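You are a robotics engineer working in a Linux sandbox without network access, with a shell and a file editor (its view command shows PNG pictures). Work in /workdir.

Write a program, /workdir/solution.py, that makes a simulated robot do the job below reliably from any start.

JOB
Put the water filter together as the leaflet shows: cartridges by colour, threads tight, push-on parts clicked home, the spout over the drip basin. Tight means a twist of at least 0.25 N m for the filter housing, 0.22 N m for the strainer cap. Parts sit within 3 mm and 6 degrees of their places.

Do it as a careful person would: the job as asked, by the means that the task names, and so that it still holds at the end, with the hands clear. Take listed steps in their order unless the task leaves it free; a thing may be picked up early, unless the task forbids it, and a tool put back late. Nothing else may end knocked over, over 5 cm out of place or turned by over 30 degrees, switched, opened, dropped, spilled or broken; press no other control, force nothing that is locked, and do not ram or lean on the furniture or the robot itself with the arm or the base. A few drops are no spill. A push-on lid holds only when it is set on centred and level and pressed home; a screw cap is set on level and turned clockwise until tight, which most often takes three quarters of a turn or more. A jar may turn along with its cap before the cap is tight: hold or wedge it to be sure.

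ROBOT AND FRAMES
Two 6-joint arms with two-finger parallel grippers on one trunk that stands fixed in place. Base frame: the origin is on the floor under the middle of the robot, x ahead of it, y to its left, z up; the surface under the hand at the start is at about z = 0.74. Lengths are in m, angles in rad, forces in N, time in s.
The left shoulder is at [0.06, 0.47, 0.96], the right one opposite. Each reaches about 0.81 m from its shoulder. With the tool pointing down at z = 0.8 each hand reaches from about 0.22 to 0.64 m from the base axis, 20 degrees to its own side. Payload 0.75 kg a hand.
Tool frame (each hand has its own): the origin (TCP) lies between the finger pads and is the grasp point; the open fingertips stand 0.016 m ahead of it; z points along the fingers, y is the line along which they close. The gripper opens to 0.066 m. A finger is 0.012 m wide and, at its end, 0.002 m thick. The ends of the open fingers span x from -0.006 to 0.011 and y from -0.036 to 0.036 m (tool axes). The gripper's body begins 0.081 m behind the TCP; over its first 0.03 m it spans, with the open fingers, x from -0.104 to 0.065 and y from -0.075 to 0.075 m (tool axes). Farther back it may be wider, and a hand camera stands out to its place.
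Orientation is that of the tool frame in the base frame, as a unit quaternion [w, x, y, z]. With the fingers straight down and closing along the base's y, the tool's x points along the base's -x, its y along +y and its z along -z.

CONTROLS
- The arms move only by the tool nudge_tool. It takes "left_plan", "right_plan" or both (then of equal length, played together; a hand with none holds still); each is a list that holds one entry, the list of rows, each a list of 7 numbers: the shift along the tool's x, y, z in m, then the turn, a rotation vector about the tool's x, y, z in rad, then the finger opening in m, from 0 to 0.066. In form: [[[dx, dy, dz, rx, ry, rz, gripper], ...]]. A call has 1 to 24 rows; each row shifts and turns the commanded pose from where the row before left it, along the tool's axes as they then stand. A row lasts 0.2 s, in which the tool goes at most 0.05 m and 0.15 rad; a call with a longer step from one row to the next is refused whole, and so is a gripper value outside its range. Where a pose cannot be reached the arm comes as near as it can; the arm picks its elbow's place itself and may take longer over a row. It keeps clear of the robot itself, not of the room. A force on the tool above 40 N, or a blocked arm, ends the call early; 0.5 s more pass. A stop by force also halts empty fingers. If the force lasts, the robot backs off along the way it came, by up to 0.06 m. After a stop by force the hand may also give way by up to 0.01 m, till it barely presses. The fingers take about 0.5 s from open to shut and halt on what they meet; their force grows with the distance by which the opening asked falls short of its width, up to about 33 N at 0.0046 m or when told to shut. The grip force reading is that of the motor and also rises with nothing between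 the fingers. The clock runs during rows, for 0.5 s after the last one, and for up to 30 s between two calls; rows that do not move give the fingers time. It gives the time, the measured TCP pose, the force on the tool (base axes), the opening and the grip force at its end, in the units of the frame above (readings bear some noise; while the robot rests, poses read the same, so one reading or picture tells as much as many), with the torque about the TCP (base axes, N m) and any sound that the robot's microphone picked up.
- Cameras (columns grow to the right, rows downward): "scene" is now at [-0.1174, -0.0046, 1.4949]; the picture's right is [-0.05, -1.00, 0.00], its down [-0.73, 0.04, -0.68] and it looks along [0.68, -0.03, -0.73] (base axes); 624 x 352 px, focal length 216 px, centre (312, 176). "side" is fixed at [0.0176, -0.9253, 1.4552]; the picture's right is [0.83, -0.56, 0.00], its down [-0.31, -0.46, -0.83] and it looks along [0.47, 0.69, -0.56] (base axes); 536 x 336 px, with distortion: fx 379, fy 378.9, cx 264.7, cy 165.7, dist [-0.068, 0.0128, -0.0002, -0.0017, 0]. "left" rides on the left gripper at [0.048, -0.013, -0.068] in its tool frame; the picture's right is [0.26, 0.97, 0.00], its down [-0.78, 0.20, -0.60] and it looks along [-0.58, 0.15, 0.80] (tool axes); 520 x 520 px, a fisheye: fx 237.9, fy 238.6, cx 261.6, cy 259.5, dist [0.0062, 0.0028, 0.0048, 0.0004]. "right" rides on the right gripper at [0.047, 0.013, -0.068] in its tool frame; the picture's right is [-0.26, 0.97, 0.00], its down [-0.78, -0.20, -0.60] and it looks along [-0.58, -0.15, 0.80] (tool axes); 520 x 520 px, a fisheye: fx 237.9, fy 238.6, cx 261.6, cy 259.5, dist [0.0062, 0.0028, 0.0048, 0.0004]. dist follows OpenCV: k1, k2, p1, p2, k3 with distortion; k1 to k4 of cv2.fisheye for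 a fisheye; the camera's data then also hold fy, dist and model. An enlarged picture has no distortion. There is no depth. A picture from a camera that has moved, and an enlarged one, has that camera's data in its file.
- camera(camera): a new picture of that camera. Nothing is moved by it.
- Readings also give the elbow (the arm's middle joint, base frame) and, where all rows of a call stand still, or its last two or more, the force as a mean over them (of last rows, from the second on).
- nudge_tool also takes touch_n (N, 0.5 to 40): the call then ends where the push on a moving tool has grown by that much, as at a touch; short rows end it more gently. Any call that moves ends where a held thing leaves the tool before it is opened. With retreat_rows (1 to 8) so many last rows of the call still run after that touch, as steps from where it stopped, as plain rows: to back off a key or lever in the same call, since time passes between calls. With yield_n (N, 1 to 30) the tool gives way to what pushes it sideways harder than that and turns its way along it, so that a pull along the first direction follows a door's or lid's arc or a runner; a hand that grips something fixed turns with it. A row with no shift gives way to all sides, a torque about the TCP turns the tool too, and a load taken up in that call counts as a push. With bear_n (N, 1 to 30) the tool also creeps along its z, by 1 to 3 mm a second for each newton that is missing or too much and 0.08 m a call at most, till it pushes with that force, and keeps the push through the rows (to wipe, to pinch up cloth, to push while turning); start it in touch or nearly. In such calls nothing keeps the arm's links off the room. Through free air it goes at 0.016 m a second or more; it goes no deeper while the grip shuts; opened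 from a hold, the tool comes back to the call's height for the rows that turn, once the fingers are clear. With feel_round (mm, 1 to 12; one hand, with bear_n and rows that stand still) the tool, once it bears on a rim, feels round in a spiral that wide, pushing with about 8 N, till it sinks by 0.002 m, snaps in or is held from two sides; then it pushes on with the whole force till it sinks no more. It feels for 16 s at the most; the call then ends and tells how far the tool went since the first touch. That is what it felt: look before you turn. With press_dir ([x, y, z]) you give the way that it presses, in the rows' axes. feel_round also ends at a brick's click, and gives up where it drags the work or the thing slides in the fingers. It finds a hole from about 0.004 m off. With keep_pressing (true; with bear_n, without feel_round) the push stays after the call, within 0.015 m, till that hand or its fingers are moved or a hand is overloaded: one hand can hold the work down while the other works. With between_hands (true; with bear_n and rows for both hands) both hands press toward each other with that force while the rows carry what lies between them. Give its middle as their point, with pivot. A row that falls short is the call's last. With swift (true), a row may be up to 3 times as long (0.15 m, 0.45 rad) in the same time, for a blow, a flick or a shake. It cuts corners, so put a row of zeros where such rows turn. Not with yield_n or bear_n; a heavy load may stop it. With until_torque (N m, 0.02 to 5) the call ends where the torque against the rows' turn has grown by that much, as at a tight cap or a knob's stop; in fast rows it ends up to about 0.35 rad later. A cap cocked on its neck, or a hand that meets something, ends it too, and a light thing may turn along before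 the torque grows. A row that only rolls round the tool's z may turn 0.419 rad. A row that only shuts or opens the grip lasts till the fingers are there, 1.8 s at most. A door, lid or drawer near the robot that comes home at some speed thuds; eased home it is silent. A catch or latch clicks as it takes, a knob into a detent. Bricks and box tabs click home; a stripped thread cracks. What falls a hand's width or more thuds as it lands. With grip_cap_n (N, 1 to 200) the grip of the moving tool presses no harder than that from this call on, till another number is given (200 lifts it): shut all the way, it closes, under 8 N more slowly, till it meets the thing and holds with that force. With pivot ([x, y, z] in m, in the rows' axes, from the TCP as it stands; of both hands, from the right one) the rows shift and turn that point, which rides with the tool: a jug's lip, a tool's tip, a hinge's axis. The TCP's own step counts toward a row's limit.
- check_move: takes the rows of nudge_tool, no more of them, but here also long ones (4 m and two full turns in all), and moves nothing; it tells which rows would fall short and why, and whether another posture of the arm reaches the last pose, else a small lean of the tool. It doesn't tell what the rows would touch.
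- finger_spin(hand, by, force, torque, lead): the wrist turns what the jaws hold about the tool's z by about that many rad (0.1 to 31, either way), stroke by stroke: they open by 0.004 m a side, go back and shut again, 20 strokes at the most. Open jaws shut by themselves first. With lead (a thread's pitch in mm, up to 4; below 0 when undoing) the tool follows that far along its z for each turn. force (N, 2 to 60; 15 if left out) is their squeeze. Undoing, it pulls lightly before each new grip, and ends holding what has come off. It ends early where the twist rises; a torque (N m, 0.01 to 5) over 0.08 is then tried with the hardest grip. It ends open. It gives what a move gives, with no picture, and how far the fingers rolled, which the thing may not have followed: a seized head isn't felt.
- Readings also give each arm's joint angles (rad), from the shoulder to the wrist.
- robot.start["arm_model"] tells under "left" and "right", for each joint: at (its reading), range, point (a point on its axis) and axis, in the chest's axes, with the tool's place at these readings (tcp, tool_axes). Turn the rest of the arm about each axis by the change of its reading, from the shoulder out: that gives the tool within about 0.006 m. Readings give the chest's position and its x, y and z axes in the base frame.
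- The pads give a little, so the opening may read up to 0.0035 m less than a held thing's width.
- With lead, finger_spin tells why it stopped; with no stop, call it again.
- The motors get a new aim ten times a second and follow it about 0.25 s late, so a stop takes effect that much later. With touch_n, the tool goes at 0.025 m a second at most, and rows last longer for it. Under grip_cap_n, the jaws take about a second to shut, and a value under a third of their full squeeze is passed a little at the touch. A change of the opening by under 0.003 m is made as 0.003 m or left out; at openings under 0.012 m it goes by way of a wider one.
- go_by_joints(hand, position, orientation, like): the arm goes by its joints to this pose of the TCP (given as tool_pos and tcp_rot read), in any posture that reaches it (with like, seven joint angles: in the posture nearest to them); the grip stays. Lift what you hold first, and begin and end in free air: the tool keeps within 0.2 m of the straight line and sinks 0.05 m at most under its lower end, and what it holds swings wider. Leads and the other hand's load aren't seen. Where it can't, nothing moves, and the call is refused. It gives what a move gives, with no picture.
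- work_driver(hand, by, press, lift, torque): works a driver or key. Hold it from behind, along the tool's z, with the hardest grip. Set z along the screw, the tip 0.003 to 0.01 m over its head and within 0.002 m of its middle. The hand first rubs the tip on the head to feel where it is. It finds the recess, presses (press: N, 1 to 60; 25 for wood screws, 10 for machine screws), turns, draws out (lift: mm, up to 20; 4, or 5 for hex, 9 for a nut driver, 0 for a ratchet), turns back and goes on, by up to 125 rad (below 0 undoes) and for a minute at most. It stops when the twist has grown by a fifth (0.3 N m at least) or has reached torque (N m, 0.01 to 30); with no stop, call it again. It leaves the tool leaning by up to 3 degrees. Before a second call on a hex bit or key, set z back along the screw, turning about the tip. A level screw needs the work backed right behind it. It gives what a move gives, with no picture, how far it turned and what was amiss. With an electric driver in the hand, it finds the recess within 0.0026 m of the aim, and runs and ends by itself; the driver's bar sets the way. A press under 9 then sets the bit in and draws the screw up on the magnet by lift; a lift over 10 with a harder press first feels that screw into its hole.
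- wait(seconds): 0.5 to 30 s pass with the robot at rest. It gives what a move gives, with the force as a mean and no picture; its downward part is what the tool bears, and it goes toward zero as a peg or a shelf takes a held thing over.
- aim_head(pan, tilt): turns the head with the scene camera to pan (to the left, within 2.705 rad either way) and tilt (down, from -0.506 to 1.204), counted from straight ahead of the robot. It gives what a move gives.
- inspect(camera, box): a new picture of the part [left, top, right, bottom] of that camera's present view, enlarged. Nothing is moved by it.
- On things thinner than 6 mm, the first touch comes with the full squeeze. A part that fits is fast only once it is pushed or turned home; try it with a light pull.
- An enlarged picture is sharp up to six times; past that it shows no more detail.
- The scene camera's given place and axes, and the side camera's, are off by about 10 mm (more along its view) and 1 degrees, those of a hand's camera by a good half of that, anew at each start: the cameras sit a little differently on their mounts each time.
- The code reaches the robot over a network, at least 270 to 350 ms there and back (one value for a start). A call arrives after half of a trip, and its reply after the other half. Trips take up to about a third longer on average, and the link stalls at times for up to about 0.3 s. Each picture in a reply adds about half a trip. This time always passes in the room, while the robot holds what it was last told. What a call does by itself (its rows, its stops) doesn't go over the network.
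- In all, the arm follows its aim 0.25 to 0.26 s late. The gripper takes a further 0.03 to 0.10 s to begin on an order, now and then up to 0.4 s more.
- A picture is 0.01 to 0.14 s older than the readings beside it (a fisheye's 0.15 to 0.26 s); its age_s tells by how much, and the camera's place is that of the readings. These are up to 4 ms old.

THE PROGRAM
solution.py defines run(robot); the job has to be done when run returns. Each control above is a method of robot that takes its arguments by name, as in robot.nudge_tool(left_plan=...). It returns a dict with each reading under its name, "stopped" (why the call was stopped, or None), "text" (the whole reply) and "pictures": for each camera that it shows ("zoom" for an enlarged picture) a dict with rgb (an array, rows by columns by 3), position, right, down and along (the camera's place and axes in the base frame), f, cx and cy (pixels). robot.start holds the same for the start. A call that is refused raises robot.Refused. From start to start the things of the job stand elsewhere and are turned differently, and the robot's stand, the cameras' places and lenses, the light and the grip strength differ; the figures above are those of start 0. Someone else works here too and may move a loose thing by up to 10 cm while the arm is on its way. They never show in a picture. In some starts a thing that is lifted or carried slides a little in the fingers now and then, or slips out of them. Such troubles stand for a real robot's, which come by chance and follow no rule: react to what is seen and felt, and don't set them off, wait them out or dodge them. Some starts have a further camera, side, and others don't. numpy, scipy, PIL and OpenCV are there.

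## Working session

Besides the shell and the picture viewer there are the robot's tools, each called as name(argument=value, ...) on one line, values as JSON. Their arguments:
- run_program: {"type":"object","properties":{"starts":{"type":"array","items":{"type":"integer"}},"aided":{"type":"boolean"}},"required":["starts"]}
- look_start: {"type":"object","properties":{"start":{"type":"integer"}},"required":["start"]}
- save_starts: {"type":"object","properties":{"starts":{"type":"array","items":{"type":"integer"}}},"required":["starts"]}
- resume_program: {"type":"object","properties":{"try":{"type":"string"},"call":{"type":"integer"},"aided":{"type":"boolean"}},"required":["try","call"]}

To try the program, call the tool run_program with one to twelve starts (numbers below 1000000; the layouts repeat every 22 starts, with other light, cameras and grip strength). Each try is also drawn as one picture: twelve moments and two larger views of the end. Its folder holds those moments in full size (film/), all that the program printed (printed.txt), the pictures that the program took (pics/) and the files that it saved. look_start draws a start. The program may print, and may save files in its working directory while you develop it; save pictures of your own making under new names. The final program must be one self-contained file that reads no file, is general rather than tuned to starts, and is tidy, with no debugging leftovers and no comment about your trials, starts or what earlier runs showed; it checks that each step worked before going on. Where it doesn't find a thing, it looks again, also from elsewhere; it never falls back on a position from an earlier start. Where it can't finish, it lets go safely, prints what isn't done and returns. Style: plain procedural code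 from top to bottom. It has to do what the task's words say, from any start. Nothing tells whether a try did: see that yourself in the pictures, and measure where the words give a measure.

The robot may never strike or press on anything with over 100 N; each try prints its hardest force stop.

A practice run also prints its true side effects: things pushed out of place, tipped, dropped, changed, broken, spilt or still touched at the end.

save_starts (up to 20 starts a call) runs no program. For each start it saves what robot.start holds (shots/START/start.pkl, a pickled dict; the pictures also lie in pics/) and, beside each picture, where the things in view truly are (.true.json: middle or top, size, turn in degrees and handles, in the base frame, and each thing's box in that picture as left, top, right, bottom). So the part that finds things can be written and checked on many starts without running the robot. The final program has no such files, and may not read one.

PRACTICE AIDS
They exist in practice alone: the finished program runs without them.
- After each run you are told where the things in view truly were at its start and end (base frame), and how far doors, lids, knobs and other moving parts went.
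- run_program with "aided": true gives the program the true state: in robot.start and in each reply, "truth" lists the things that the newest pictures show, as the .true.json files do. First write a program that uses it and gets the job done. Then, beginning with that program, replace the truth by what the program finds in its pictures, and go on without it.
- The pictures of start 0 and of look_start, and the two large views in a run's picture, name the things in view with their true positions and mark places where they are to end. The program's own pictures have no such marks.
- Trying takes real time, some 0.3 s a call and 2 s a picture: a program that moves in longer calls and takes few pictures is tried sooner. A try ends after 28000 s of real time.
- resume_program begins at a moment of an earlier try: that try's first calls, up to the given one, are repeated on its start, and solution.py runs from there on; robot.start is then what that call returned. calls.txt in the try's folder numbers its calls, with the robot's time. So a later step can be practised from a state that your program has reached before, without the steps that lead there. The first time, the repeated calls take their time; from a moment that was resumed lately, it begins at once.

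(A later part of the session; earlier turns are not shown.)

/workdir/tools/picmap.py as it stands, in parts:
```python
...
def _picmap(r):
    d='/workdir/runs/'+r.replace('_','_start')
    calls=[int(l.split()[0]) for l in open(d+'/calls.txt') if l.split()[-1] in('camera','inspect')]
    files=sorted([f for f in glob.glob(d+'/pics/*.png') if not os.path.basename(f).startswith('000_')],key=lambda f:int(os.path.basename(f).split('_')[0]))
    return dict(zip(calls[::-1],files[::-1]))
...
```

```bash
cd /workdir; cat src/f_find.py; cat exp/devlog.py exp/trace.py | head -220
```

```text
# ---------------------------------------------------------------- finding things by their colours

CLASSES = [name for name in COLOURS if name != "unknown"]


def colour_space(rgb):
    logs = np.log(np.float32(rgb) + 6)
    return np.stack([logs.mean(-1), logs[..., 0] - logs[..., 1], logs[..., 1] - logs[..., 2]], -1)


def over_table(view, pixels):
    """Which of some pixels look towards the work table rather than at the room round it."""
    flat = (pixels - view["c"]) / view["f"]
    off_axis = np.linalg.norm(flat, axis=1) + 1e-9
    rays = np.column_stack([flat, off_axis / (off_axis if view["fisheye"] is None else np.tan(off_axis))]) @ view["T"][:3, :3].T
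    places = view["T"][:2, 3] + rays[:, :2] * (TABLE_TOP - view["T"][2, 3]) / np.minimum(rays[:, 2:], -1e-3)
    return (abs(places - (0.57, -0.05)) < (0.38, 0.66)).all(1)


def balanced(view):
    """A view with its exposure and colour cast set right by the table, or by the white plate where no table shows."""
    shown = np.argwhere(view["usable"])[::7]
    near = over_table(view, shown[:, ::-1])
    pixels = view["image"][tuple(shown[near | (near.mean() < 0.05)].T)]
    tones = colour_space(pixels)
    brown = pixels[(abs(tones[:, 1] - 0.33) < 0.2) & (abs(tones[:, 2] - 0.33) < 0.2)]
    if len(brown) > 0.08 * len(pixels):
        gain = COLOURS["table"] / np.median(brown, 0)
    else:
        gain = COLOURS["white"] / np.percentile(pixels, 80, 0)
    return dict(view, image=np.float32(view["image"] * gain))


def classify(view):
    """Adds to a balanced view how well each pixel fits each class of colour."""
    tones = colour_space(view["image"])
    fits = []
    for name in CLASSES:
        off = tones - colour_space(COLOURS[name])
        leeway = 0.08 + 0.0014 * np.ptp(COLOURS[name]) + 100 / np.max(COLOURS[name]) ** 2
        fits.append(np.exp(-0.5 * (off[..., 0] / np.where(off[..., 0] > 0, 0.25, 0.4)) ** 2
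                           - 0.5 * (off[..., 1] ** 2 + off[..., 2] ** 2) / leeway ** 2))
    fits = np.nan_to_num(np.stack(fits, -1))
    view["fits"] = fits / (fits.max(-1, keepdims=True) + 0.01)
    view["fits"][..., CLASSES.index("chrome")] = 1 - view["fits"][..., CLASSES.index("table")]
    return view


def classes_of(solids):
    return np.array([CLASSES.index(s["colour"]) if s["colour"] in CLASSES else -1 for s in solids] + [-1])


def template(solids, eye, size=26):
    """Points on the visible faces of solids and just beside them: place, class, sign and weight."""
    centre = np.mean([s["T"][:3, 3] for s in solids], 0)
    R = turn_onto(UP, unit(centre - eye))
    corners = (outline(solids, eye)[0] - eye) @ R
    corners = np.clip(corners[:, :2] / np.maximum(corners[:, 2:], 1e-4), -1.5, 1.5)
    low, high = corners.min(0), corners.max(0)
    pitch = max(np.sqrt(np.prod(high - low)), 0.1 * (high - low).max(), 1e-3) / size
    grid = np.stack(np.meshgrid(*[np.arange(a - 2 * pitch, b + 2.5 * pitch, pitch) for a, b in zip(low, high)], [1.0]), -1)[:, :, 0]
    rays = unit(grid.reshape(-1, 3)) @ R.T
    depth, index, _ = cast(solids, eye, rays)
    away, (rows, columns) = distance_transform_edt((index < 0).reshape(grid.shape[:2]), return_indices=True)
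    away, nearest = away.ravel(), (rows * grid.shape[1] + columns).ravel()
    kinds = classes_of(solids)[index[nearest]]
    keep = (kinds >= 0) & ((away == 0) | (abs(away - 2) < 0.5))
    kinds, inside = kinds[keep], away[keep] == 0
    weight = np.where(inside, np.bincount(kinds, inside)[kinds].clip(1) ** -0.5, 1.0)
    weight = np.where(inside, 0.65 * weight / (weight[inside].sum() + 1e-9), 0.35 / max((~inside).sum(), 1))
    return eye + rays[keep] * depth[nearest][keep, None], kinds, inside, weight


def class_fits(view, points, kinds):
    """How well a view fits these classes at these points, and whether it shows the points."""
    pixels = np.rint(project(view, points)).astype(int)
    columns, rows = pixels[..., 0].clip(0, view["usable"].shape[1] - 1), pixels[..., 1].clip(0, view["usable"].shape[0] - 1)
    return view["fits"][rows, columns, kinds], view["usable"][rows, columns] > 0


def agreement(view, pattern, shifts):
    """How well a template fits a view, from 0 to 1, at each of some shifts."""
    points, kinds, inside, weight = pattern
    fits, shown = class_fits(view, points + shifts[:, None], kinds)
    return np.where(shown, np.where(inside, fits, 1 - fits), np.where(inside, 0.4, 0.8)) @ weight / weight.sum()


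def colour_match(view, solids, others):
    """How well the colours of solids fit a view where others leave them in sight, and how much of them only they explain."""
    eye = view["T"][:3, 3]
    points, kinds, inside, weight = template(solids, eye)
    if not inside.any():
        return 0.0, 0.0
    depth, index, _ = cast(others, eye, unit(points - eye))
    fits, shown = class_fits(view, points, kinds)
    shown &= depth > np.linalg.norm(points - eye, axis=1) - 0.012
    behind = classes_of(others)[index]
    explained = class_fits(view, points, behind)[0] * (behind >= 0)
    match = np.average(np.where(inside, fits, np.maximum(1 - fits, explained)), weights=weight * shown * (inside | (behind >= 0)) + 1e-9)
    return match, np.average(fits * shown * (1 - explained), weights=weight * inside)


def grid_of(xs, ys):
    return np.stack(np.meshgrid(xs, ys, [0.0]), -1).reshape(-1, 3)


def search(view, solids, ways, places, cell_size=0.16):
    """Tries solids in each of some poses at each of some places; gives the best fits, as score and pose, the best first."""
    found = []
    cells = np.floor(places[:, :2] / cell_size) @ [1, 100]
    for cell in np.unique(cells):
        middle = places[cells == cell].mean(0)
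        shifts = places[cells == cell] - middle
        for T in ways:
            pattern = template(moved(shifted(T, middle), solids), view["T"][:3, 3])
            if not pattern[2].any():
                continue
            few = np.searchsorted(np.cumsum(pattern[3]), (np.arange(24) + 0.5) / 24 * pattern[3].sum())
            likely = shifts[np.argsort(-agreement(view, [column[few] for column in pattern[:3]] + [np.ones(24)], shifts))[:20]]
            scores = agreement(view, pattern, likely)
            found.append((scores.max(), shifted(T, middle + likely[scores.argmax()])))
    return sorted(found, key=lambda option: -option[0])


def verify(view, solids, T, others, tilt=0.01, expected=True):
    """Lays solids that are about at T on a view's edges. Returns how convincing that is, from 0 to about 1, and their pose.

    Chrome has faint edges and takes on the colours round it, so where it is expected its outline is enough.
    """
    chrome = solids[0]["colour"] == "chrome"
    tilt, size = max(tilt, 0.03 * chrome), max(bulk(solid) for solid in solids)
    reach = int(np.clip((0.008 + 0.1 * size) * view["f"][0] / np.linalg.norm((T - view["T"])[:3, 3]), 6, 32))
    freedom = np.diag([0.004, 0.004, 0.0012 + 0.03 * tilt, tilt, tilt, 0.12])
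    motion, share, count, _ = fit([view], moved(T, solids), others, T[:3, 3], freedom, reach)
    match, telling = colour_match(view, moved(motion @ T, solids), others)
    edges = min((share / 0.52) ** 2 if chrome else share / 0.75, 1.1) * min(count / 12, 1)
    colours = np.clip(2 * match - (0.5 if chrome else 0.8), 0, 1.1) * min(telling / 0.3, 1)
    return edges * max(colours, 0.7 * (chrome and expected)), motion @ T


def unexplained(view, known):
    """A view with those pixels left out of use that show known solids."""
    usable = view["usable"].copy()
    for solid, kind in zip(known, classes_of(known)):
        points = outline([solid], view["T"][:3, 3])[0]
        points = points[in_view(view, points)]
        if len(points) > 8 and solid["colour"] not in ("table", "wood"):
            hull = cv2.convexHull(np.int32(project(view, points)))
            x, y, width, height = cv2.boundingRect(hull)
            window = np.s_[y:y + height, x:x + width]
            covered = cv2.fillConvexPoly(np.zeros_like(usable[window]), hull - [x, y], 1) > 0
            usable[window][covered & ((kind < 0) | (view["fits"][window][..., kind] > 0.3))] = 0
    return dict(view, usable=usable)


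def spot(view, solids, ways, places, others, tilt=0.01):
    """Where solids most convincingly are, of some poses at some places: how convincing it is, and their pose."""
    found, tried = [(0.0, None)], []
    for score, T in search(unexplained(view, others), solids, ways, places):
        if len(tried) == 8 or score < 0.55:
            break
        if sum(np.linalg.norm((T - other)[:3, 3]) < 0.025 for other in tried) < 4:
            tried.append(T)
            found.append(verify(view, solids, T, others, tilt, False))
    return max(found, key=lambda option: option[0])
# ---- development only: logging
import pickle, time, os, traceback
np.set_printoptions(precision=4, suppress=True, linewidth=220)
CALLS, DEV = [], {}
LOG = open('log.txt', 'w', buffering=1)
FITLOG = open('fitlog.txt', 'w', buffering=1)
FITFILE = open('fits.pkl', 'wb')
def say(*a): print(*a, file=LOG)
class Logged:
    def __init__(self, robot):
        self.robot, self.start, self.Refused, self.n, self.clock = robot, robot.start, robot.Refused, 0, 0
        self.truth = robot.start.get('truth')
    def __getattr__(self, name):
        f = getattr(self.robot, name)
        def call(**kw):
            try: r = f(**kw)
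            except self.Refused as e:
                say('   [%d]' % self.n, name, 'REFUSED', str(e)[:200]); raise
            self.n += 1
            if r.get('truth') is not None: self.truth = r['truth']
            if 'clock' in r: self.clock = r['clock']
            for c, p in (r.get('pictures') or {}).items(): p['tag'] = '%03d_%s' % (self.n, c)
            CALLS.append(dict(n=self.n, name=name, kw=kw, reply={k: v for k, v in r.items() if k != 'pictures'}, aim={h: ARMS[h].get('aim') for h in ARMS}, way={h: ARMS[h]['way'].copy() for h in ARMS}))
            stop = str(r.get('stopped') or '')
            if (stop and 'torque grew' not in stop) or r.get('heard') or 'out of reach' in r.get('text', ''):
                say('   [%d]' % self.n, name, 'stopped=%s' % stop[:90] if stop else '', 'heard=%s' % r.get('heard') if r.get('heard') else '', 'OUT OF REACH' if 'out of reach' in r.get('text', '') else '')
            return r
        return call
def dump(name='calls.pkl', what=None):
    pickle.dump(CALLS if what is None else what, open(name, 'wb'))
_make_view = make_view
def make_view(picture): return dict(_make_view(picture), tag=picture.get('tag'))
_fit = fit
def fit(views, solids, others, centre, freedom, reach=12, rounds=3):
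    r = _fit(views, solids, others, centre, freedom, reach, rounds)
    DEV['lastfit'] = r
    if 'tool' in views[0] and DEV.get('fits'):
        k = DEV['k'] = DEV.get('k', -1) + 1
        import sys
        pickle.dump(dict(n=DEV['robot'].n, views=[{a: b for a, b in v.items() if a not in ('image', 'fits', 'usable')} for v in views], solids=solids, others=others, centre=centre, freedom=freedom, reach=reach, result=r), FITFILE); FITFILE.flush()
        print('fit %d call %d %s/%s: %d solids share %.2f n %.0f' % (k, DEV['robot'].n, sys._getframe(2).f_code.co_name, sys._getframe(1).f_code.co_name, len(solids), r[1], r[2]), 'move', mm(apply(r[0], centre) - centre), np.round(turn_vector(r[0][:3, :3]) / DEG, 1), file=FITLOG)
    return r
def mm(v): return np.round(np.asarray(v) * 1e3, 1)
def checkpoint(robot):
    slim = lambda lens: {k: v for k, v in lens.items() if k not in ('fits', 'image')}
    dump('ck_%d.pkl' % robot.n, ({h: dict(a, lens=slim(a['lens'])) for h, a in ARMS.items()}, dict(ROOM, scene_lens=slim(ROOM['scene_lens'])), robot.n, HEARD)); dump()
def restore(robot, path):
    arms, room, robot.n, heard = pickle.load(open(path, 'rb')); ARMS.update(arms); ROOM.update(room); HEARD.update(heard)
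NAMES={'seal ring':'ring','sediment cartridge':'sediment','carbon cartridge':'carbon','membrane cartridge':'membrane','gauze strainer':'gauze','drip basin':'basin','drip grid':'grid','filter housing':'housing','strainer cap':'cap','inlet elbow':'elbow','tap knob':'knob','swan-neck spout':'spout'}
# ---- development only: tracing of the steps
LOWERLOG = open('lowerlog.txt', 'w', buffering=1)
def tru(kind, T):
    robot = DEV['robot']
    if not robot.truth or T is None: return ''
    c = [t for t in robot.truth if NAMES.get(t['name']) == kind]
    if not c: return 'true?'
    t = min(c, key=lambda t: np.linalg.norm(np.array(t['centre']) - T[:3, 3]))
    return 'true %d %d %d t%d y%d' % (*np.round(np.array(t['centre']) * 1e3), t['tilt'], t['yaw'])
def fm(v, k=1e3, f='%.1f'): return '(' + ' '.join(f % x for x in np.ravel(v) * k) + ')'
def at_(T): return 'None' if T is None else fm(T[:3, 3], f='%.0f') + ('' if T[2, 2] > 0.995 else 't%d' % (np.arccos(T[2, 2]) / DEG))
def traced(name, before=None):
    def deco(after):
        f = globals()[name]
        def g(*a, **kw):
            b = before(*a, **kw) if before else None
            t0 = time.process_time(); r = f(*a, **kw); DEV['dt'] = time.process_time() - t0; DEV['b'] = b
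            try: line = after(r, *a, **kw)
            except Exception: line = traceback.format_exc()
            if line is not None: say('[%d %ds] %s %s' % (DEV['robot'].n, DEV['robot'].clock, name, line))
            return r
        globals()[name] = g
    return deco
def ori(hand, T): return '%d/%d' % (np.arccos(-T[2, 2]) / DEG, wrap(heading(T[:3, 2]) - heading(T[:3, 3] - shoulder(hand))) / DEG)
@traced('find_base')
def _(r, robot): return '%s %s %.1f' % (r, at_(ROOM.get('base')), heading(ROOM['base'][:3, 0]) / DEG if r else 0)
@traced('learn_arm')
def _(r, robot, h):
    arm = ARMS[h]; DEV['fits'] = h == 'right'
    return '%s %s n%d rms %s off %s stand %s' % (h, r, len(arm['sightings']), fm(learn_faults(h).std(0), 1) if r else '', fm(arm['faults'][:6], 1 / DEG), fm(arm['faults'][12:15]))
@traced('survey', lambda robot: [p['T'] for p in ROOM['parts']])
def _(r, robot): return '%.0fs ' % DEV['dt'] + ' '.join('%s%s' % (p['kind'], at_(p['T'])) for p, T in zip(ROOM['parts'], DEV['b']) if p['T'] is None or (T is not None and p['T'] is not T) or (T is None and DEV.get('fits')))
@traced('find_again')
def _(r, robot, part): return '%s %s' % (part['kind'], at_(part['T']))
@traced('plan_grip')
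def _(r, part): return part['kind'] + ' ' + at_(part['T']) + (' NONE' if r is None else ' %s w%d %s via %s c%.1f' % (r[0], r[2] * 1e3, ori(r[0], r[1]), None if r[3] is None else at_(r[3]), r[4])) + (' %.0fs' % DEV['dt'] if DEV['dt'] > 5 else '')
@traced('shift_part', lambda robot, part, *a: part['T'])
def _(r, robot, part, *a): return '%s %s %s -> %s' % (r, part['kind'], at_(DEV['b']), at_(part['T']))
@traced('plan_drawing')
def _(r, part, solids): DEV['drawing'] = 'NONE' if r is None else '%s %s w%d %s' % (r[0], ori(r[0], r[1]), r[2] * 1e3, fm(r[3][:2], f='%.0f'))
@traced('draw', lambda robot, part: (part['T'], tru(part['kind'], part['T'])))
def _(r, robot, part): return '%s %s %s %s -> %s %s' % (part['kind'], DEV['drawing'], at_(DEV['b'][0]), DEV['b'][1], at_(part['T']), tru(part['kind'], DEV['b'][0]))
@traced('locate', lambda robot, hand, part: part['T'])
def _(r, robot, hand, part): return None if r and np.linalg.norm((part['T'] - DEV['b'])[:3, 3]) < 0.008 else '%s %s -> %s' % (r, at_(DEV['b']), at_(part['T']))
@traced('take')
def _(r, robot, hand, part, at, width): return '%s gap %.1f %s' % (r, ARMS[hand]['gap'] * 1e3, tru(part['kind'], at)) if not r or abs(ARMS[hand]['gap'] - width + 0.002) > 0.003 else None
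@traced('still_held', lambda robot, hand: ARMS[hand]['holds'])
def _(r, robot, hand): return 'LOST' if DEV['b'] is not None and not r else None
@traced('slide')
def _(r, robot, hand, *goals, **kw): return None if r else 'HELD BACK %s' % fm((tool(hand) - goals[-1])[:3, 3])
@traced('see_grip', lambda hand, views: ARMS[hand]['grip'])
def _(r, hand, views):
    d = difference(ARMS[hand]['grip'], DEV['b'])
    if np.linalg.norm(d[:3]) > 0.0025 or np.linalg.norm(d[3:]) > 3 * DEG: return '%s%s' % (fm(d[:3]), fm(d[3:], 1 / DEG))
@traced('see_base', lambda hand, views: ROOM['base'])
def _(r, hand, views):
    if r is DEV['b']: return 'HIDDEN'
    d = difference(r, DEV['b'])
    if np.linalg.norm(d[:3]) > 0.005 or abs(d[5]) > 1.5 * DEG: return '%s %s' % (fm(d[:3]), fm(d[3:], 1 / DEG))
@traced('line_up', lambda robot, *a: robot.n)
def _(r, robot, hand, seat, *a):
    DEV['lined'] = '%s c%d' % (ori(hand, tool(hand)), robot.n - DEV['b'])
    if r is not None:
        part = ARMS[hand]['holds']; nominal = r @ inv(seat) @ part['seat']
        DEV['hover'] = (part, true_at(part['kind'], r), level_axes(hand, r), (nominal - held_pose(hand))[:3, 3])
    return 'NONE' if r is None else None
def true_at(kind, T):
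    c = [np.array(t['centre']) for t in DEV['robot'].truth or [] if NAMES.get(t['name']) == kind]
    return min(c, key=lambda p: np.linalg.norm(p - T[:3, 3])) if c else None
_still_to_go = still_to_go
def still_to_go(hand, T):
    r = _still_to_go(hand, T); DEV.setdefault('togo', []).append(r); return r
@traced('lower', lambda robot, hand, T: (DEV.update(togo=[]), ARMS[hand]['holds'])[1])
def _(r, robot, hand, T):
    part, g = DEV['b'], DEV['togo']
    print(robot.n, part['kind'], hand, DEV['lined'], '%.1f' % (r * 1e3), *[fm(x) for x in g], file=LOWERLOG)
    return '%s %.1f of %.0f %s %s' % (DEV['lined'], r * 1e3, part['sink'] * 1e3, ''.join(fm(x) for x in g[:2] + g[2:][-1:]), tru(part['kind'], T) if r > 0.003 else '')
@traced('seated')
def _(r, robot, hand, part, *a):
    hover, now = DEV.pop('hover', [None]), true_at(part['kind'], seat_of(part))
    bias = ' bias %s' % fm(np.vstack([hover[2], UP]) @ (now - hover[1] - hover[3])) if r and hover[0] is part and now is not None and hover[1] is not None else ''
    return '%s %s %s%s' % (r, None if part['T'] is None else fm((part['T'] - seat_of(part))[:3, 3]) + ' t%.1f turn %.0f' % (np.arccos(min(part['T'][2, 2], 1)) / DEG, turn_left(part) / DEG), tru(part['kind'], seat_of(part)), bias)
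@traced('widest_swing')
def _(r, part, angle): return 'NONE' if r is None else '%s w%d n%d %s..%s' % (r[0], r[1] * 1e3, len(r[2]) - 1, ori(r[0], ROOM['base'] @ r[2][0]), ori(r[0], ROOM['base'] @ r[2][-1]))
@traced('pressing_pose')
def _(r, part): return 'NONE' if r is None else r[0] + ' ' + ori(r[0], ROOM['base'] @ r[1])
@traced('push')
def _(r, robot, hand, point, force):
    c = CALLS[-2]['reply']; return '%d F %s moved %s' % (force, fm(c[hand + '_ft_force'], 1, '%.0f'), fm(np.array(c[hand + '_tool_pos']) - CALLS[-3]['reply'].get(hand + '_tool_pos', 0)))
@traced('stroke')
def _(r, robot, hand, *a):
    c = [c for c in CALLS[-3:] if 'until_torque' in c['kw']][-1]['reply']
    DEV.setdefault('strokes', []).append('%d%s:%d' % (r[0] / DEG, '!' * bool(r[1]), 100 * c[hand + '_torque'][2]))
@traced('screwed_down')
def _(r, robot, hand, part): return '%.1f after %s base %s %.1f %s' % (r * 1e3, ' '.join(DEV.pop('strokes', [])), fm((ROOM['base'] - ROOM['home'])[:2, 3]), heading((inv(ROOM['home']) @ ROOM['base'])[:3, 0]) / DEG, tru(part['kind'], seat_of(part)))
@traced('screw_tight')
def _(r, robot, part): return None if r else 'FAILED ' + ' '.join(DEV.pop('strokes', []))
@traced('press_home')
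def _(r, robot, part): return '%s %s' % (r, tru(part['kind'], seat_of(part)))
@traced('put_down', lambda robot, hand, place=None: ARMS[hand]['holds'])
def _(r, robot, hand, place=None): return at_(DEV['b']['T'])
@traced('mount_part')
def _(r, robot, part): checkpoint(robot); return '%s %s =====' % (part['kind'], r)
@traced('get_ready')
def _(r, robot): checkpoint(robot); return '%s =====' % r
_run = run
def run(robot):
    robot = DEV['robot'] = Logged(robot)
    try: _run(robot)
    except Exception: say(traceback.format_exc()); print('CRASH', traceback.format_exc()[-600:])
    finally: FITFILE.close(); say('end [%d] %ds cpu %d' % (robot.n, robot.clock, time.process_time())); dump()
PATIENCE = 3800
@traced('undone_steps')
def _(r, robot): return '%s %s' % ([s[0] for s in r], ' '.join(fm((p['T'] - seat_of(p))[:3, 3]) for p in ROOM['parts'] if p['kind'] in ('basin', 'grid')))
```

```bash
cd /workdir; for s in 134 132 152; do echo "=== $s"; awk '/grid True =====/{f=1} f' runs/028_start$s/log.txt | cut -c1-210 | head -60; done
```

```text
=== 134
[1001 2289s] mount_part grid True =====
[1001 2289s] plan_grip spout (717 -351 754) right w25 54/40 via None c16.2
[1017 2343s] see_grip (-0.9 -0.2 -5.5)(-0.1 -19.0 0.0)
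[1017 2343s] line_up NONE
[1028 2385s] put_down (717 -351 757)t17
[1028 2385s] plan_grip spout (717 -351 757)t17 right w10 33/-29 via None c8.8
[1032 2395s] locate False (717 -351 757)t17 -> (701 -323 764)t93
[1032 2395s] take False gap 65.6 true 763 -407 759 t100 y163
[1032 2395s] plan_grip spout (701 -323 764)t93 right w25 26/-28 via (300 -0 754)t93 c22.8 6s
[1035 2407s] locate False (701 -323 764)t93 -> (724 -333 763)t98
[1035 2407s] take False gap 65.6 true 763 -407 759 t100 y163
[1035 2407s] plan_grip spout (724 -333 763)t98 right w25 29/-30 via (300 -0 754)t93 c25.1 6s
[1038 2416s] take False gap 65.6 true 763 -407 759 t100 y163
[1038 2416s] plan_grip spout (727 -335 764)t99 right w25 36/-30 via (360 -0 754)t93 c27.4 6s
[1052 2454s] see_grip (-11.5 -0.1 -3.9)(-0.3 5.5 -0.6)
[1054 2458s] see_grip (4.2 -2.1 -9.8)(-1.5 10.4 -2.4)
[1065 2478s] put_down (362 1 754)t93
[1065 2478s] plan_grip spout (362 1 754)t93 right w10 34/-91 via None c15.7
[1076 2502s] take True gap 23.5 true 330 71 773 t112 y-48
   [1077] nudge_tool stopped=stopped in row 24 (right hand): the held thing left the tool; the commanded pose is now th  
[1079 2511s] still_held LOST
[1087 2518s] survey 39s spoutNone
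[1089 2556s] find_again spout (557 -114 787)t98
[1089 2556s] plan_grip spout (557 -114 787)t98 NONE
[1089 2556s] draw spout NONE (557 -114 787)t98 true 458 -151 767 t96 y-114 -> (557 -114 787)t98 true 458 -151 767 t96 y-114
[1089 2556s] mount_part spout False =====
end [1091] 2587s cpu 532
=== 132
[1041 2164s] mount_part grid True =====
[1041 2164s] plan_grip spout (664 -350 754) right w25 54/39 via None c16.1
[1056 2215s] see_grip (-1.2 0.2 -2.8)(-0.2 1.2 -0.8)
[1056 2215s] see_base HIDDEN
[1065 2246s] see_base HIDDEN
   [1067] nudge_tool stopped=stopped in row 6 (right hand): the force on the tool passed its limit at 40 N (the reading  
[1068 2260s] lower 51/-39 c12 19.0 of 19 (3.7 7.7 39.2)(5.1 7.8 38.6)(9.9 8.0 39.5) true 542 -208 891 t6 y-63
[1074 2274s] see_base HIDDEN
   [1079] nudge_tool stopped=stopped in row 7 (right hand): the force on the tool passed its limit at 40 N (the reading  
[1080 2298s] lower 51/-39 c9 19.0 of 19 (2.6 2.7 36.6)(3.4 2.6 36.2)(5.8 4.1 36.0) true 539 -212 889 t7 y-64
   [1085] nudge_tool stopped=stopped in row 8 (right hand): the force on the tool passed its limit at 40 N (the reading  
[1086 2315s] lower 51/-38 c3 19.0 of 19 (1.7 5.3 35.2)(2.1 5.4 34.4)(5.3 6.8 34.2) true 539 -210 889 t6 y-64
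[1092 2328s] see_base HIDDEN
[1095 2338s] see_base HIDDEN
[1098 2349s] see_base HIDDEN
   [1100] nudge_tool stopped=stopped in row 6 (right hand): the force on the tool passed its limit at 40 N (the reading  
[1101 2362s] lower 51/-39 c12 19.0 of 19 (3.9 5.0 39.2)(4.8 5.1 38.7)(6.9 6.0 38.8) true 540 -210 890 t6 y-64
   [1109] nudge_tool stopped=stopped in row 8 (right hand): the force on the tool passed its limit at 40 N (the reading  
[1110 2389s] lower 50/-39 c6 19.0 of 19 (2.4 5.7 36.0)(3.5 5.4 35.3)(7.0 6.6 34.9) true 541 -210 890 t6 y-64
[1113 2392s] see_base HIDDEN
[1116 2403s] see_base HIDDEN
[1119 2414s] see_base HIDDEN
   [1124] nudge_tool stopped=stopped in row 4 (right hand): the force on the tool passed its limit at 40 N (the reading  
[1125 2438s] lower 50/-39 c12 41.8 of 19 (3.7 2.5 42.4)(4.7 2.2 41.8)(5.1 3.2 41.8) true 539 -210 890 t5 y-64
[1128 2440s] see_base HIDDEN
[1131 2451s] see_base HIDDEN
[1134 2462s] see_base HIDDEN
[1137 2473s] see_base HIDDEN
   [1139] nudge_tool stopped=stopped in row 6 (right hand): the force on the tool passed its limit at 40 N (the reading  
[1140 2486s] lower 50/-39 c12 19.0 of 19 (2.9 4.6 37.3)(3.1 4.5 36.5)(5.6 5.6 36.6) true 537 -210 888 t6 y-64
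[1143 2489s] see_base HIDDEN
[1143 2489s] line_up NONE
[1154 2528s] put_down (658 -354 756)
[1154 2528s] plan_grip spout (658 -354 756) right w10 63/19 via None c16.4
[1158 2537s] locate False (658 -354 756) -> (636 -272 754)t94
[1158 2537s] take False gap 65.7 true 577 -309 750 t93 y52
[1158 2537s] plan_grip spout (636 -272 754)t94 right w25 20/4 via (270 -0 754)t93 c22.9 6s
[1161 2552s] locate False (636 -272 754)t94 -> (650 -261 751)t99
[1161 2552s] take False gap 65.7 true 577 -309 750 t93 y52
[1161 2552s] plan_grip spout (650 -261 751)t99 NONE
[1161 2552s] draw spout NONE (650 -261 751)t99 true 577 -309 750 t93 y52 -> (650 -261 751)t99 true 577 -309 750 t93 y52
[1161 2552s] mount_part spout False =====
end [1163] 2564s cpu 470
=== 152
[846 1837s] mount_part grid True =====
[846 1837s] plan_grip spout (782 -283 754) right w10 60/-20 via None c13.8
[859 1866s] see_grip (2.8 -1.0 -4.0)(-0.4 4.3 -0.0)
[865 1880s] lower 64/-41 c6 13.1 of 19 (2.0 4.1 32.8)(1.6 -0.1 27.7)(4.4 -0.5 13.1) true 562 -178 872 t3 y-26
[869 1885s] line_up NONE
[882 1916s] put_down (245 1 754)t93
[882 1916s] plan_grip spout (245 1 754)t93 right w25 40/113 via None c13.6
[898 1950s] see_grip (0.6 -0.3 -5.6)(-0.3 -16.8 -0.2)
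[898 1950s] see_base HIDDEN
[898 1950s] line_up NONE
[902 1971s] see_grip (-3.9 -1.0 3.6)(-0.3 -3.8 -0.8)
[914 1993s] put_down (386 3 754)t93
[914 1993s] plan_grip spout (386 3 754)t93 right w10 48/-11 via None c15.6
   [923] nudge_tool stopped=stopped in row 3 (right hand): the force on the tool passed its limit at 40 N (the reading  
[936 2048s] lower 44/-32 c3 -1.7 of 19 (-2.0 3.2 35.4)(-1.4 -1.2 26.1)(0.4 -0.3 -1.7) 
[941 2053s] seated True (0.8 0.7 0.1) t4.4 turn -96 true 583 -191 854 t4 y1 bias (-0.6 7.8 -4.6)
[941 2053s] widest_swing right w10 n12 30/68..29/-34
[956 2087s] seated True (-0.3 -0.2 -0.1) t1.1 turn -3 true 536 -148 854 t4 y-87
[956 2087s] pressing_pose right 37/58
[966 2110s] push 20 F (-5 -1 21) moved (0.8 -0.3 -2.2)
   [967] nudge_tool  heard=snap 
[968 2115s] push 28 F (11 5 28) moved (0.7 0.9 -2.2)
[970 2119s] press_home True true 541 -147 855 t0 y-88
[970 2119s] mount_part spout True =====
[978 2126s] survey 11s 
[978 2126s] undone_steps [] (0.2 1.0 -0.6) (-0.4 -0.0 -0.6)
end [978] 2126s cpu 250
```

```bash
cd /workdir; for d in runs/02[5-8]_start*; do echo "$d: $(awk '/grid True =====/{f=1} f' $d/log.txt | grep -E 'plan_grip|mount_part spout|LOST|line_up NONE' | sed -E 's/^\[[0-9]+ [0-9]+s\] //; s/plan_grip spout //' | cut -c1-80 | head -8 | tr '\n' '|')"; done; cat tools/spouttest.py tools/gripset.py
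```

```text
runs/025_start110: (674 -368 754) right w25 55/39 via None c17.7|line_up NONE|(674 -365 759) right w10 45/-12 via None c12.5|(845 -534 756)t93 NONE|mount_part spout False =====|
runs/025_start111: (719 -369 754) right w10 44/-24 via None c8.9|mount_part spout True =====|
runs/025_start112: (702 -370 754) right w25 55/40 via None c16.8|mount_part spout True =====|
runs/025_start113: 
runs/025_start116: (687 -257 754) right w10 45/-19 via None c9.5|mount_part spout True =====|
runs/025_start124: (361 31 754)t93 right w10 40/33 via None c11.9|(680 235 754)t93 NONE|(827 266 753)t92 NONE|mount_part spout False =====|
runs/026_start137: 
runs/026_start140: 
runs/026_start141: 
runs/026_start144: 
runs/026_start145: 
runs/026_start147: 
runs/027_start137: (685 -260 754) right w10 45/-15 via None c9.1|mount_part spout True =====|
runs/027_start140: (678 -300 754) right w10 44/-6 via None c11.1|mount_part spout True =====|
runs/027_start141: (703 -341 755) right w10 45/-18 via None c8.7|mount_part spout True =====|
runs/027_start144: (774 -293 754) right w10 60/-17 via None c14.3|mount_part spout True =====|
runs/027_start145: (358 2 754)t93 right w10 40/35 via None c12.7|mount_part spout True =====|
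runs/027_start147: (670 -274 754) right w10 45/-13 via None c10.3|mount_part spout True =====|
runs/028_start132: (664 -350 754) right w25 54/39 via None c16.1|line_up NONE|(658 -354 756) right w10 63/19 via None c16.4|(636 -272 754)t94 right w25 20/4 via (270 -0 754)t93 c22.9 6s|(650 -261 751)t99 NONE|mount_part spout False =====|
runs/028_start134: (717 -351 754) right w25 54/40 via None c16.2|line_up NONE|(717 -351 757)t17 right w10 33/-29 via None c8.8|(701 -323 764)t93 right w25 26/-28 via (300 -0 754)t93 c22.8 6s|(724 -333 763)t98 right w25 29/-30 via (300 -0 754)t93 c25.1 6s|(727 -335 764)t99 right w25 36/-30 via (360 -0 754)t93 c27.4 6s|(362 1 754)t93 right w10 34/-91 via None c15.7|still_held LOST|
runs/028_start146: (240 -1 754)t93 right w10 40/71 via None c11.4|mount_part spout True =====|
runs/028_start149: 
runs/028_start150: (771 -311 755) right w10 45/-19 via None c11.1|mount_part spout True =====|
runs/028_start151: (681 -283 754) right w10 45/10 via None c10.5|mount_part spout True =====|
runs/028_start152: (782 -283 754) right w10 60/-20 via None c13.8|line_up NONE|(245 1 754)t93 right w25 40/113 via None c13.6|line_up NONE|(386 3 754)t93 right w10 48/-11 via None c15.6|mount_part spout True =====|
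runs/028_start153: (687 -320 754) right w10 45/-25 via None c8.8|mount_part spout True =====|
exec(open('/workdir/tools/dev.py').read())
S=pickle.load(open('/workdir/view/see_grip.pkl','rb'))
_fit=fit; RES=[]
def fit(*a,**k):
    r=_fit(*a,**k); RES.append(r); return r
def views_of(s): return [dict(make_view(load_pic(pic_of(s['run'],v['tag'].split('_')[0]))),**v) for v in s['views']]
ims=[]
for s in S:
    if s['kind']!='spout' or s['n']>940 and s['run']=='025_124': continue
    RES.clear(); V=views_of(s); T=fit_held(V,'spout',s['T'],s['others'])
    print(s['run'],s['n'],None if T is None else np.round(np.append((T-s['T'])[:3,3]*1e3,np.arccos(T[2,2])/DEG),1),s['truth'] and s['truth']['tilt'],' '.join('%.2f'%r[1] for r in RES))
    ims.append(overlay(V[-1],moved(s['T'] if T is None else T,SHAPES['spout']),s['others'],scale=.75)[::-1,::-1].copy())
sheet(ims[:12],'/workdir/view/a.png',4)
# gripset.py RUNS: collect see_grip cases -> view/gripset.pkl
exec(open('/workdir/tools/dev.py').read())
NAMES={'seal ring':'ring','sediment cartridge':'sediment','carbon cartridge':'carbon','membrane cartridge':'membrane','gauze strainer':'gauze','drip basin':'basin','drip grid':'grid','filter housing':'housing','strainer cap':'cap','inlet elbow':'elbow','tap knob':'knob','swan-neck spout':'spout'}
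def kind_of(solids):
    if solids[0]['colour']=='chrome': return 'spout'
    if len(solids)==3 and solids[0]['colour']=='grey': return 'basin'
    for k,s in SHAPES.items():
        if len(s)==len(solids) and all(a['colour']==b['colour'] and np.allclose(a['half'],b['half']) for a,b in zip(s,solids)): return k
what=sys.argv[1]; out=[]
for r in sys.argv[2:]:
    F=load_fits(r); lines=[l for l in open(folder(r)+'/fitlog.txt') if what in l or what=='see_grip' and 'fit_held' in l]
    C={c['n']:c for c in pickle.load(open(folder(r)+'/calls.pkl','rb'))}
    by={}
    for l in lines:
        k=int(l.split()[1])
        if k<len(F): by.setdefault(F[k]['n'],[]).append(k)
    for n,ks in by.items():
        ks=[k for k in ks if kind_of(F[k]['solids'])]
        if not ks or n not in C: continue
        f=F[ks[0]]; kind=kind_of(f['solids'])
        T=f['solids'][0]['T']@inv(SHAPES[kind][0]['T'])
        tr=[t for m in (n,n-1) for t in C[m]['reply'].get('truth') or [] if NAMES.get(t['name'])==kind]
        t=min(tr,key=lambda t:np.linalg.norm(np.array(t['centre'])-T[:3,3])) if tr else None
        out.append(dict(run=r,n=n,k=ks[0],kind=kind,T=T,views=f['views'],others=f['others'],truth=t,fits=[(F[k]['result'][1],F[k]['result'][2],F[k]['result'][0]@F[k]['solids'][0]['T']@inv(SHAPES[kind][0]['T'])) for k in ks]))
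pickle.dump(out,open('/workdir/view/%s.pkl'%what,'wb')); print(len(out))
import collections; print(collections.Counter(o['kind'] for o in out))
```

```bash
cd /workdir; cat tools/pics.py; ls runs/028_start132/pics | tail -60 | tr '\n' ' '; ls runs/028_start132/ runs/028_start132/film; grep -n "call 105[0-9]\|call 101[0-9]" runs/028_start132/fitlog.txt | cut -c1-170 | tail -30
```

```text
import sys,glob,cv2,numpy as np
sys.path.insert(0,'/workdir/tools'); from picmap import pic_of
# pics.py size cols run_start:call ...
S=int(sys.argv[1]); ims=[]
for a in sys.argv[3:]:
    r,ns=a.split(':')
    for n in ns.split(','):
        f=pic_of(r,n); im=cv2.imread(f)
        if im.shape[0]==im.shape[1]: im=im[::-1,::-1]
        im=cv2.convertScaleAbs(cv2.resize(im,None,fx=S/max(im.shape),fy=S/max(im.shape),interpolation=cv2.INTER_AREA),alpha=1.3); cv2.putText(im,'%s:%s'%(r,n),(3,14),0,0.45,(0,255,255),1,cv2.LINE_AA); ims.append(im)
c=int(sys.argv[2]); W=np.zeros((S*((len(ims)+c-1)//c),S*c,3),np.uint8)
for k,i in enumerate(ims): W[k//c*S:k//c*S+i.shape[0],k%c*S:k%c*S+i.shape[1]]=i
cv2.imwrite('/workdir/view/a.png',W)
881_zoom.json 881_zoom.png 883_right.json 883_right.png 897_left.json 897_left.png 898_zoom.json 898_zoom.png 905_left.json 905_left.png 921_right.json 921_right.png 922_zoom.json 922_zoom.png 930_right.json 930_right.png 946_left.json 946_left.png 947_zoom.json 947_zoom.png 955_left.json 955_left.png 956_zoom.json 956_zoom.png 961_left.json 961_left.png 962_zoom.json 962_zoom.png 964_left.json 964_left.png 966_zoom.json 966_zoom.png 971_left.json 971_left.png 972_zoom.json 972_zoom.png 974_left.json 974_left.png 975_zoom.json 975_zoom.png 980_left.json 980_left.png 981_zoom.json 981_zoom.png 983_left.json 983_left.png 984_zoom.json 984_zoom.png 989_left.json 989_left.png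 990_zoom.json 990_zoom.png 992_left.json 992_left.png 993_zoom.json 993_zoom.png 998_left.json 998_left.png 999_zoom.json 999_zoom.png runs/028_start132/:
calls.pkl
calls.txt
ck_102.pkl
ck_1041.pkl
ck_1161.pkl
ck_145.pkl
ck_177.pkl
ck_251.pkl
ck_275.pkl
ck_323.pkl
ck_434.pkl
ck_51.pkl
ck_552.pkl
ck_662.pkl
ck_696.pkl
ck_802.pkl
ck_835.pkl
ck_962.pkl
ck_988.pkl
film
film.png
fitlog.txt
fits.pkl
log.txt
lowerlog.txt
pics
printed.txt
solution.py

runs/028_start132/film:
00_0s.png
01_91s.png
02_170s.png
03_237s.png
04_377s.png
05_582s.png
06_911s.png
07_1188s.png
08_1464s.png
09_1708s.png
10_2117s.png
11_2565s.png
702:fit 701 call 1059 fit_held/laid: 14 solids share 0.42 n 431 move [-0.2  0.   0.1] [-0.1  0.5  0.1]
703:fit 702 call 1059 fit_held/laid: 14 solids share 0.12 n 271 move [-4.4  0.9  1.2] [-0.2  1.5  0.4]
704:fit 703 call 1059 fit_held/laid: 14 solids share 0.23 n 416 move [ 0.5 -0.5 -0.3] [-2.7 -1.  -0.2]
705:fit 704 call 1059 fit_held/laid: 14 solids share 0.26 n 415 move [ 3.  -1.7 -0.7] [-2.5  8.6 -1.2]
706:fit 705 call 1059 fit_held/laid: 14 solids share 0.16 n 439 move [-1.  -0.6 -0.6] [-2.6  1.7  2.2]
707:fit 706 call 1059 fit_held/laid: 14 solids share 0.23 n 423 move [ 3.  -2.8 -6.4] [-5.4  0.1 -1.7]
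708:fit 707 call 1059 fit_held/laid: 14 solids share 0.30 n 402 move [ 0.6 -0.2  1. ] [-0.6 -0.1  0.3]
709:fit 708 call 1059 fit_held/laid: 14 solids share 0.36 n 372 move [-1.1 -0.5  2.7] [ 0.1 -4.5  0.1]
710:fit 709 call 1059 fit_held/laid: 14 solids share 0.36 n 420 move [ 1.7 -0.1  6.4] [-0.2 -2.1 -0.4]
711:fit 710 call 1059 fit_held/laid: 14 solids share 0.41 n 431 move [-0.2 -0.   6.1] [-0.1  0.6  0.1]
712:fit 711 call 1059 fit_held/laid: 14 solids share 0.42 n 431 move [-0.2  0.   0.1] [-0.1  0.5  0.1]
713:fit 712 call 1059 fit_held/laid: 14 solids share 0.43 n 430 move [ 0.2  0.1 -6. ] [ 0.3 -0.7 -0.2]
714:fit 713 call 1059 fit_held/laid: 14 solids share 0.33 n 440 move [ 0.3  0.  -4.3] [-0.3  0.4  0.2]
715:fit 714 call 1059 g/see_base: 17 solids share 0.49 n 62 move [-1.3  2.   3. ] [ 0.   0.1 -0.2]
716:fit 715 call 1059 spot/verify: 80 solids share 0.41 n 354 move [-4.  -7.6  0.6] [-0.8 -0.5  0.2]
717:fit 716 call 1059 spot/verify: 80 solids share 0.26 n 471 move [1.2 0.1 0.6] [-0.4  0.  -4.6]
718:fit 717 call 1059 spot/verify: 80 solids share 0.21 n 528 move [-1.7 -3.1 -0.6] [ 0.2 -0.3 -0.6]
719:fit 718 call 1059 spot/verify: 80 solids share 0.28 n 434 move [-4.7 -4.1 -0. ] [0.  0.8 1.1]
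720:fit 719 call 1059 spot/verify: 80 solids share 0.19 n 597 move [-2.2 -4.9 -1. ] [ 0.4 -0.3 -0.7]
721:fit 720 call 1059 spot/verify: 80 solids share 0.20 n 577 move [ 0.5 -2.1 -1. ] [0.7 0.2 3.7]
722:fit 721 call 1059 spot/verify: 80 solids share 0.15 n 568 move [-1.7 -1.5 -0.4] [ 0.2  0.2 -2.4]
723:fit 722 call 1059 spot/verify: 80 solids share 0.20 n 514 move [ 5.9 -0.7 -1.8] [ 0.8 -0.1 -4.7]
724:fit 723 call 1059 spot/verify: 80 solids share 0.30 n 377 move [-3.2 -2.7  0.7] [-0.2  0.7 -1.1]
725:fit 724 call 1059 spot/verify: 80 solids share 0.20 n 548 move [-0.6 -5.5  0.6] [-0.4 -0.1 -2.3]
726:fit 725 call 1059 spot/verify: 80 solids share 0.30 n 394 move [-3.1 -2.8  0.9] [-0.1  0.7  1.9]
727:fit 726 call 1059 spot/verify: 80 solids share 0.13 n 722 move [6.6 0.7 1.1] [-0.7  0.3 -5.7]
728:fit 727 call 1059 spot/verify: 80 solids share 0.23 n 482 move [-4.1 -5.5  0.5] [-0.5 -0.1  4.8]
729:fit 728 call 1059 spot/verify: 80 solids share 0.37 n 368 move [ 8.1 -6.3 -1.6] [ 0.4 -0.4 -6.2]
730:fit 729 call 1059 spot/verify: 80 solids share 0.14 n 714 move [ 3.1 -1.2  0.9] [-0.3  0.4 -1.7]
731:fit 730 call 1059 spot/verify: 80 solids share 0.10 n 680 move [ 5.  -6.2  0.2] [-0.1  0.1 -2.6]
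```

```bash
cd /workdir; python3 tools/pics.py 390 4 028_132:1043,1055,1056,1073,1074 028_134:1003,1016,1017 028_152:897,898,868,869 && echo ok
```

```text
Traceback (most recent call last):
  File "/workdir/tools/pics.py", line 8, in <module>
    f=pic_of(r,n); im=cv2.imread(f)
  File "/workdir/tools/picmap.py", line 8, in pic_of
    def pic_of(r,n): return _picmap(r)[int(n)]
                            ~~~~~~~~~~^^^^^^^^
KeyError: 1043
```

```bash
cd /workdir; cat > /tmp/pm.py <<'E'
import sys; sys.path.insert(0,'/workdir/tools'); from picmap import _picmap
for r,a in (('028_132',1041),('028_134',1001),('028_152',846)): print(r,[k for k in _picmap(r) if k>a][:26])
E
python3 /tmp/pm.py
```

```text
028_132 [1161, 1160, 1158, 1157, 1143, 1142, 1137, 1136, 1134, 1133, 1131, 1130, 1128, 1127, 1122, 1121, 1119, 1118, 1116, 1115, 1113, 1112, 1107, 1106, 1104, 1103]
028_134 [1089, 1087, 1086, 1085, 1084, 1083, 1082, 1069, 1068, 1056, 1054, 1052, 1041, 1040, 1038, 1037, 1035, 1034, 1032, 1031, 1017, 1016, 1005, 1004]
028_152 [978, 977, 976, 975, 974, 973, 959, 956, 955, 944, 941, 940, 933, 932, 919, 918, 904, 902, 898, 897, 886, 885, 873, 869, 868, 862]
```

```bash
cd /workdir; python3 tools/pics.py 390 4 028_132:1055,1056,1073,1074 028_134:1004,1016,1017,1031 028_152:897,898,868,869 && echo ok
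```

```text
ok
```

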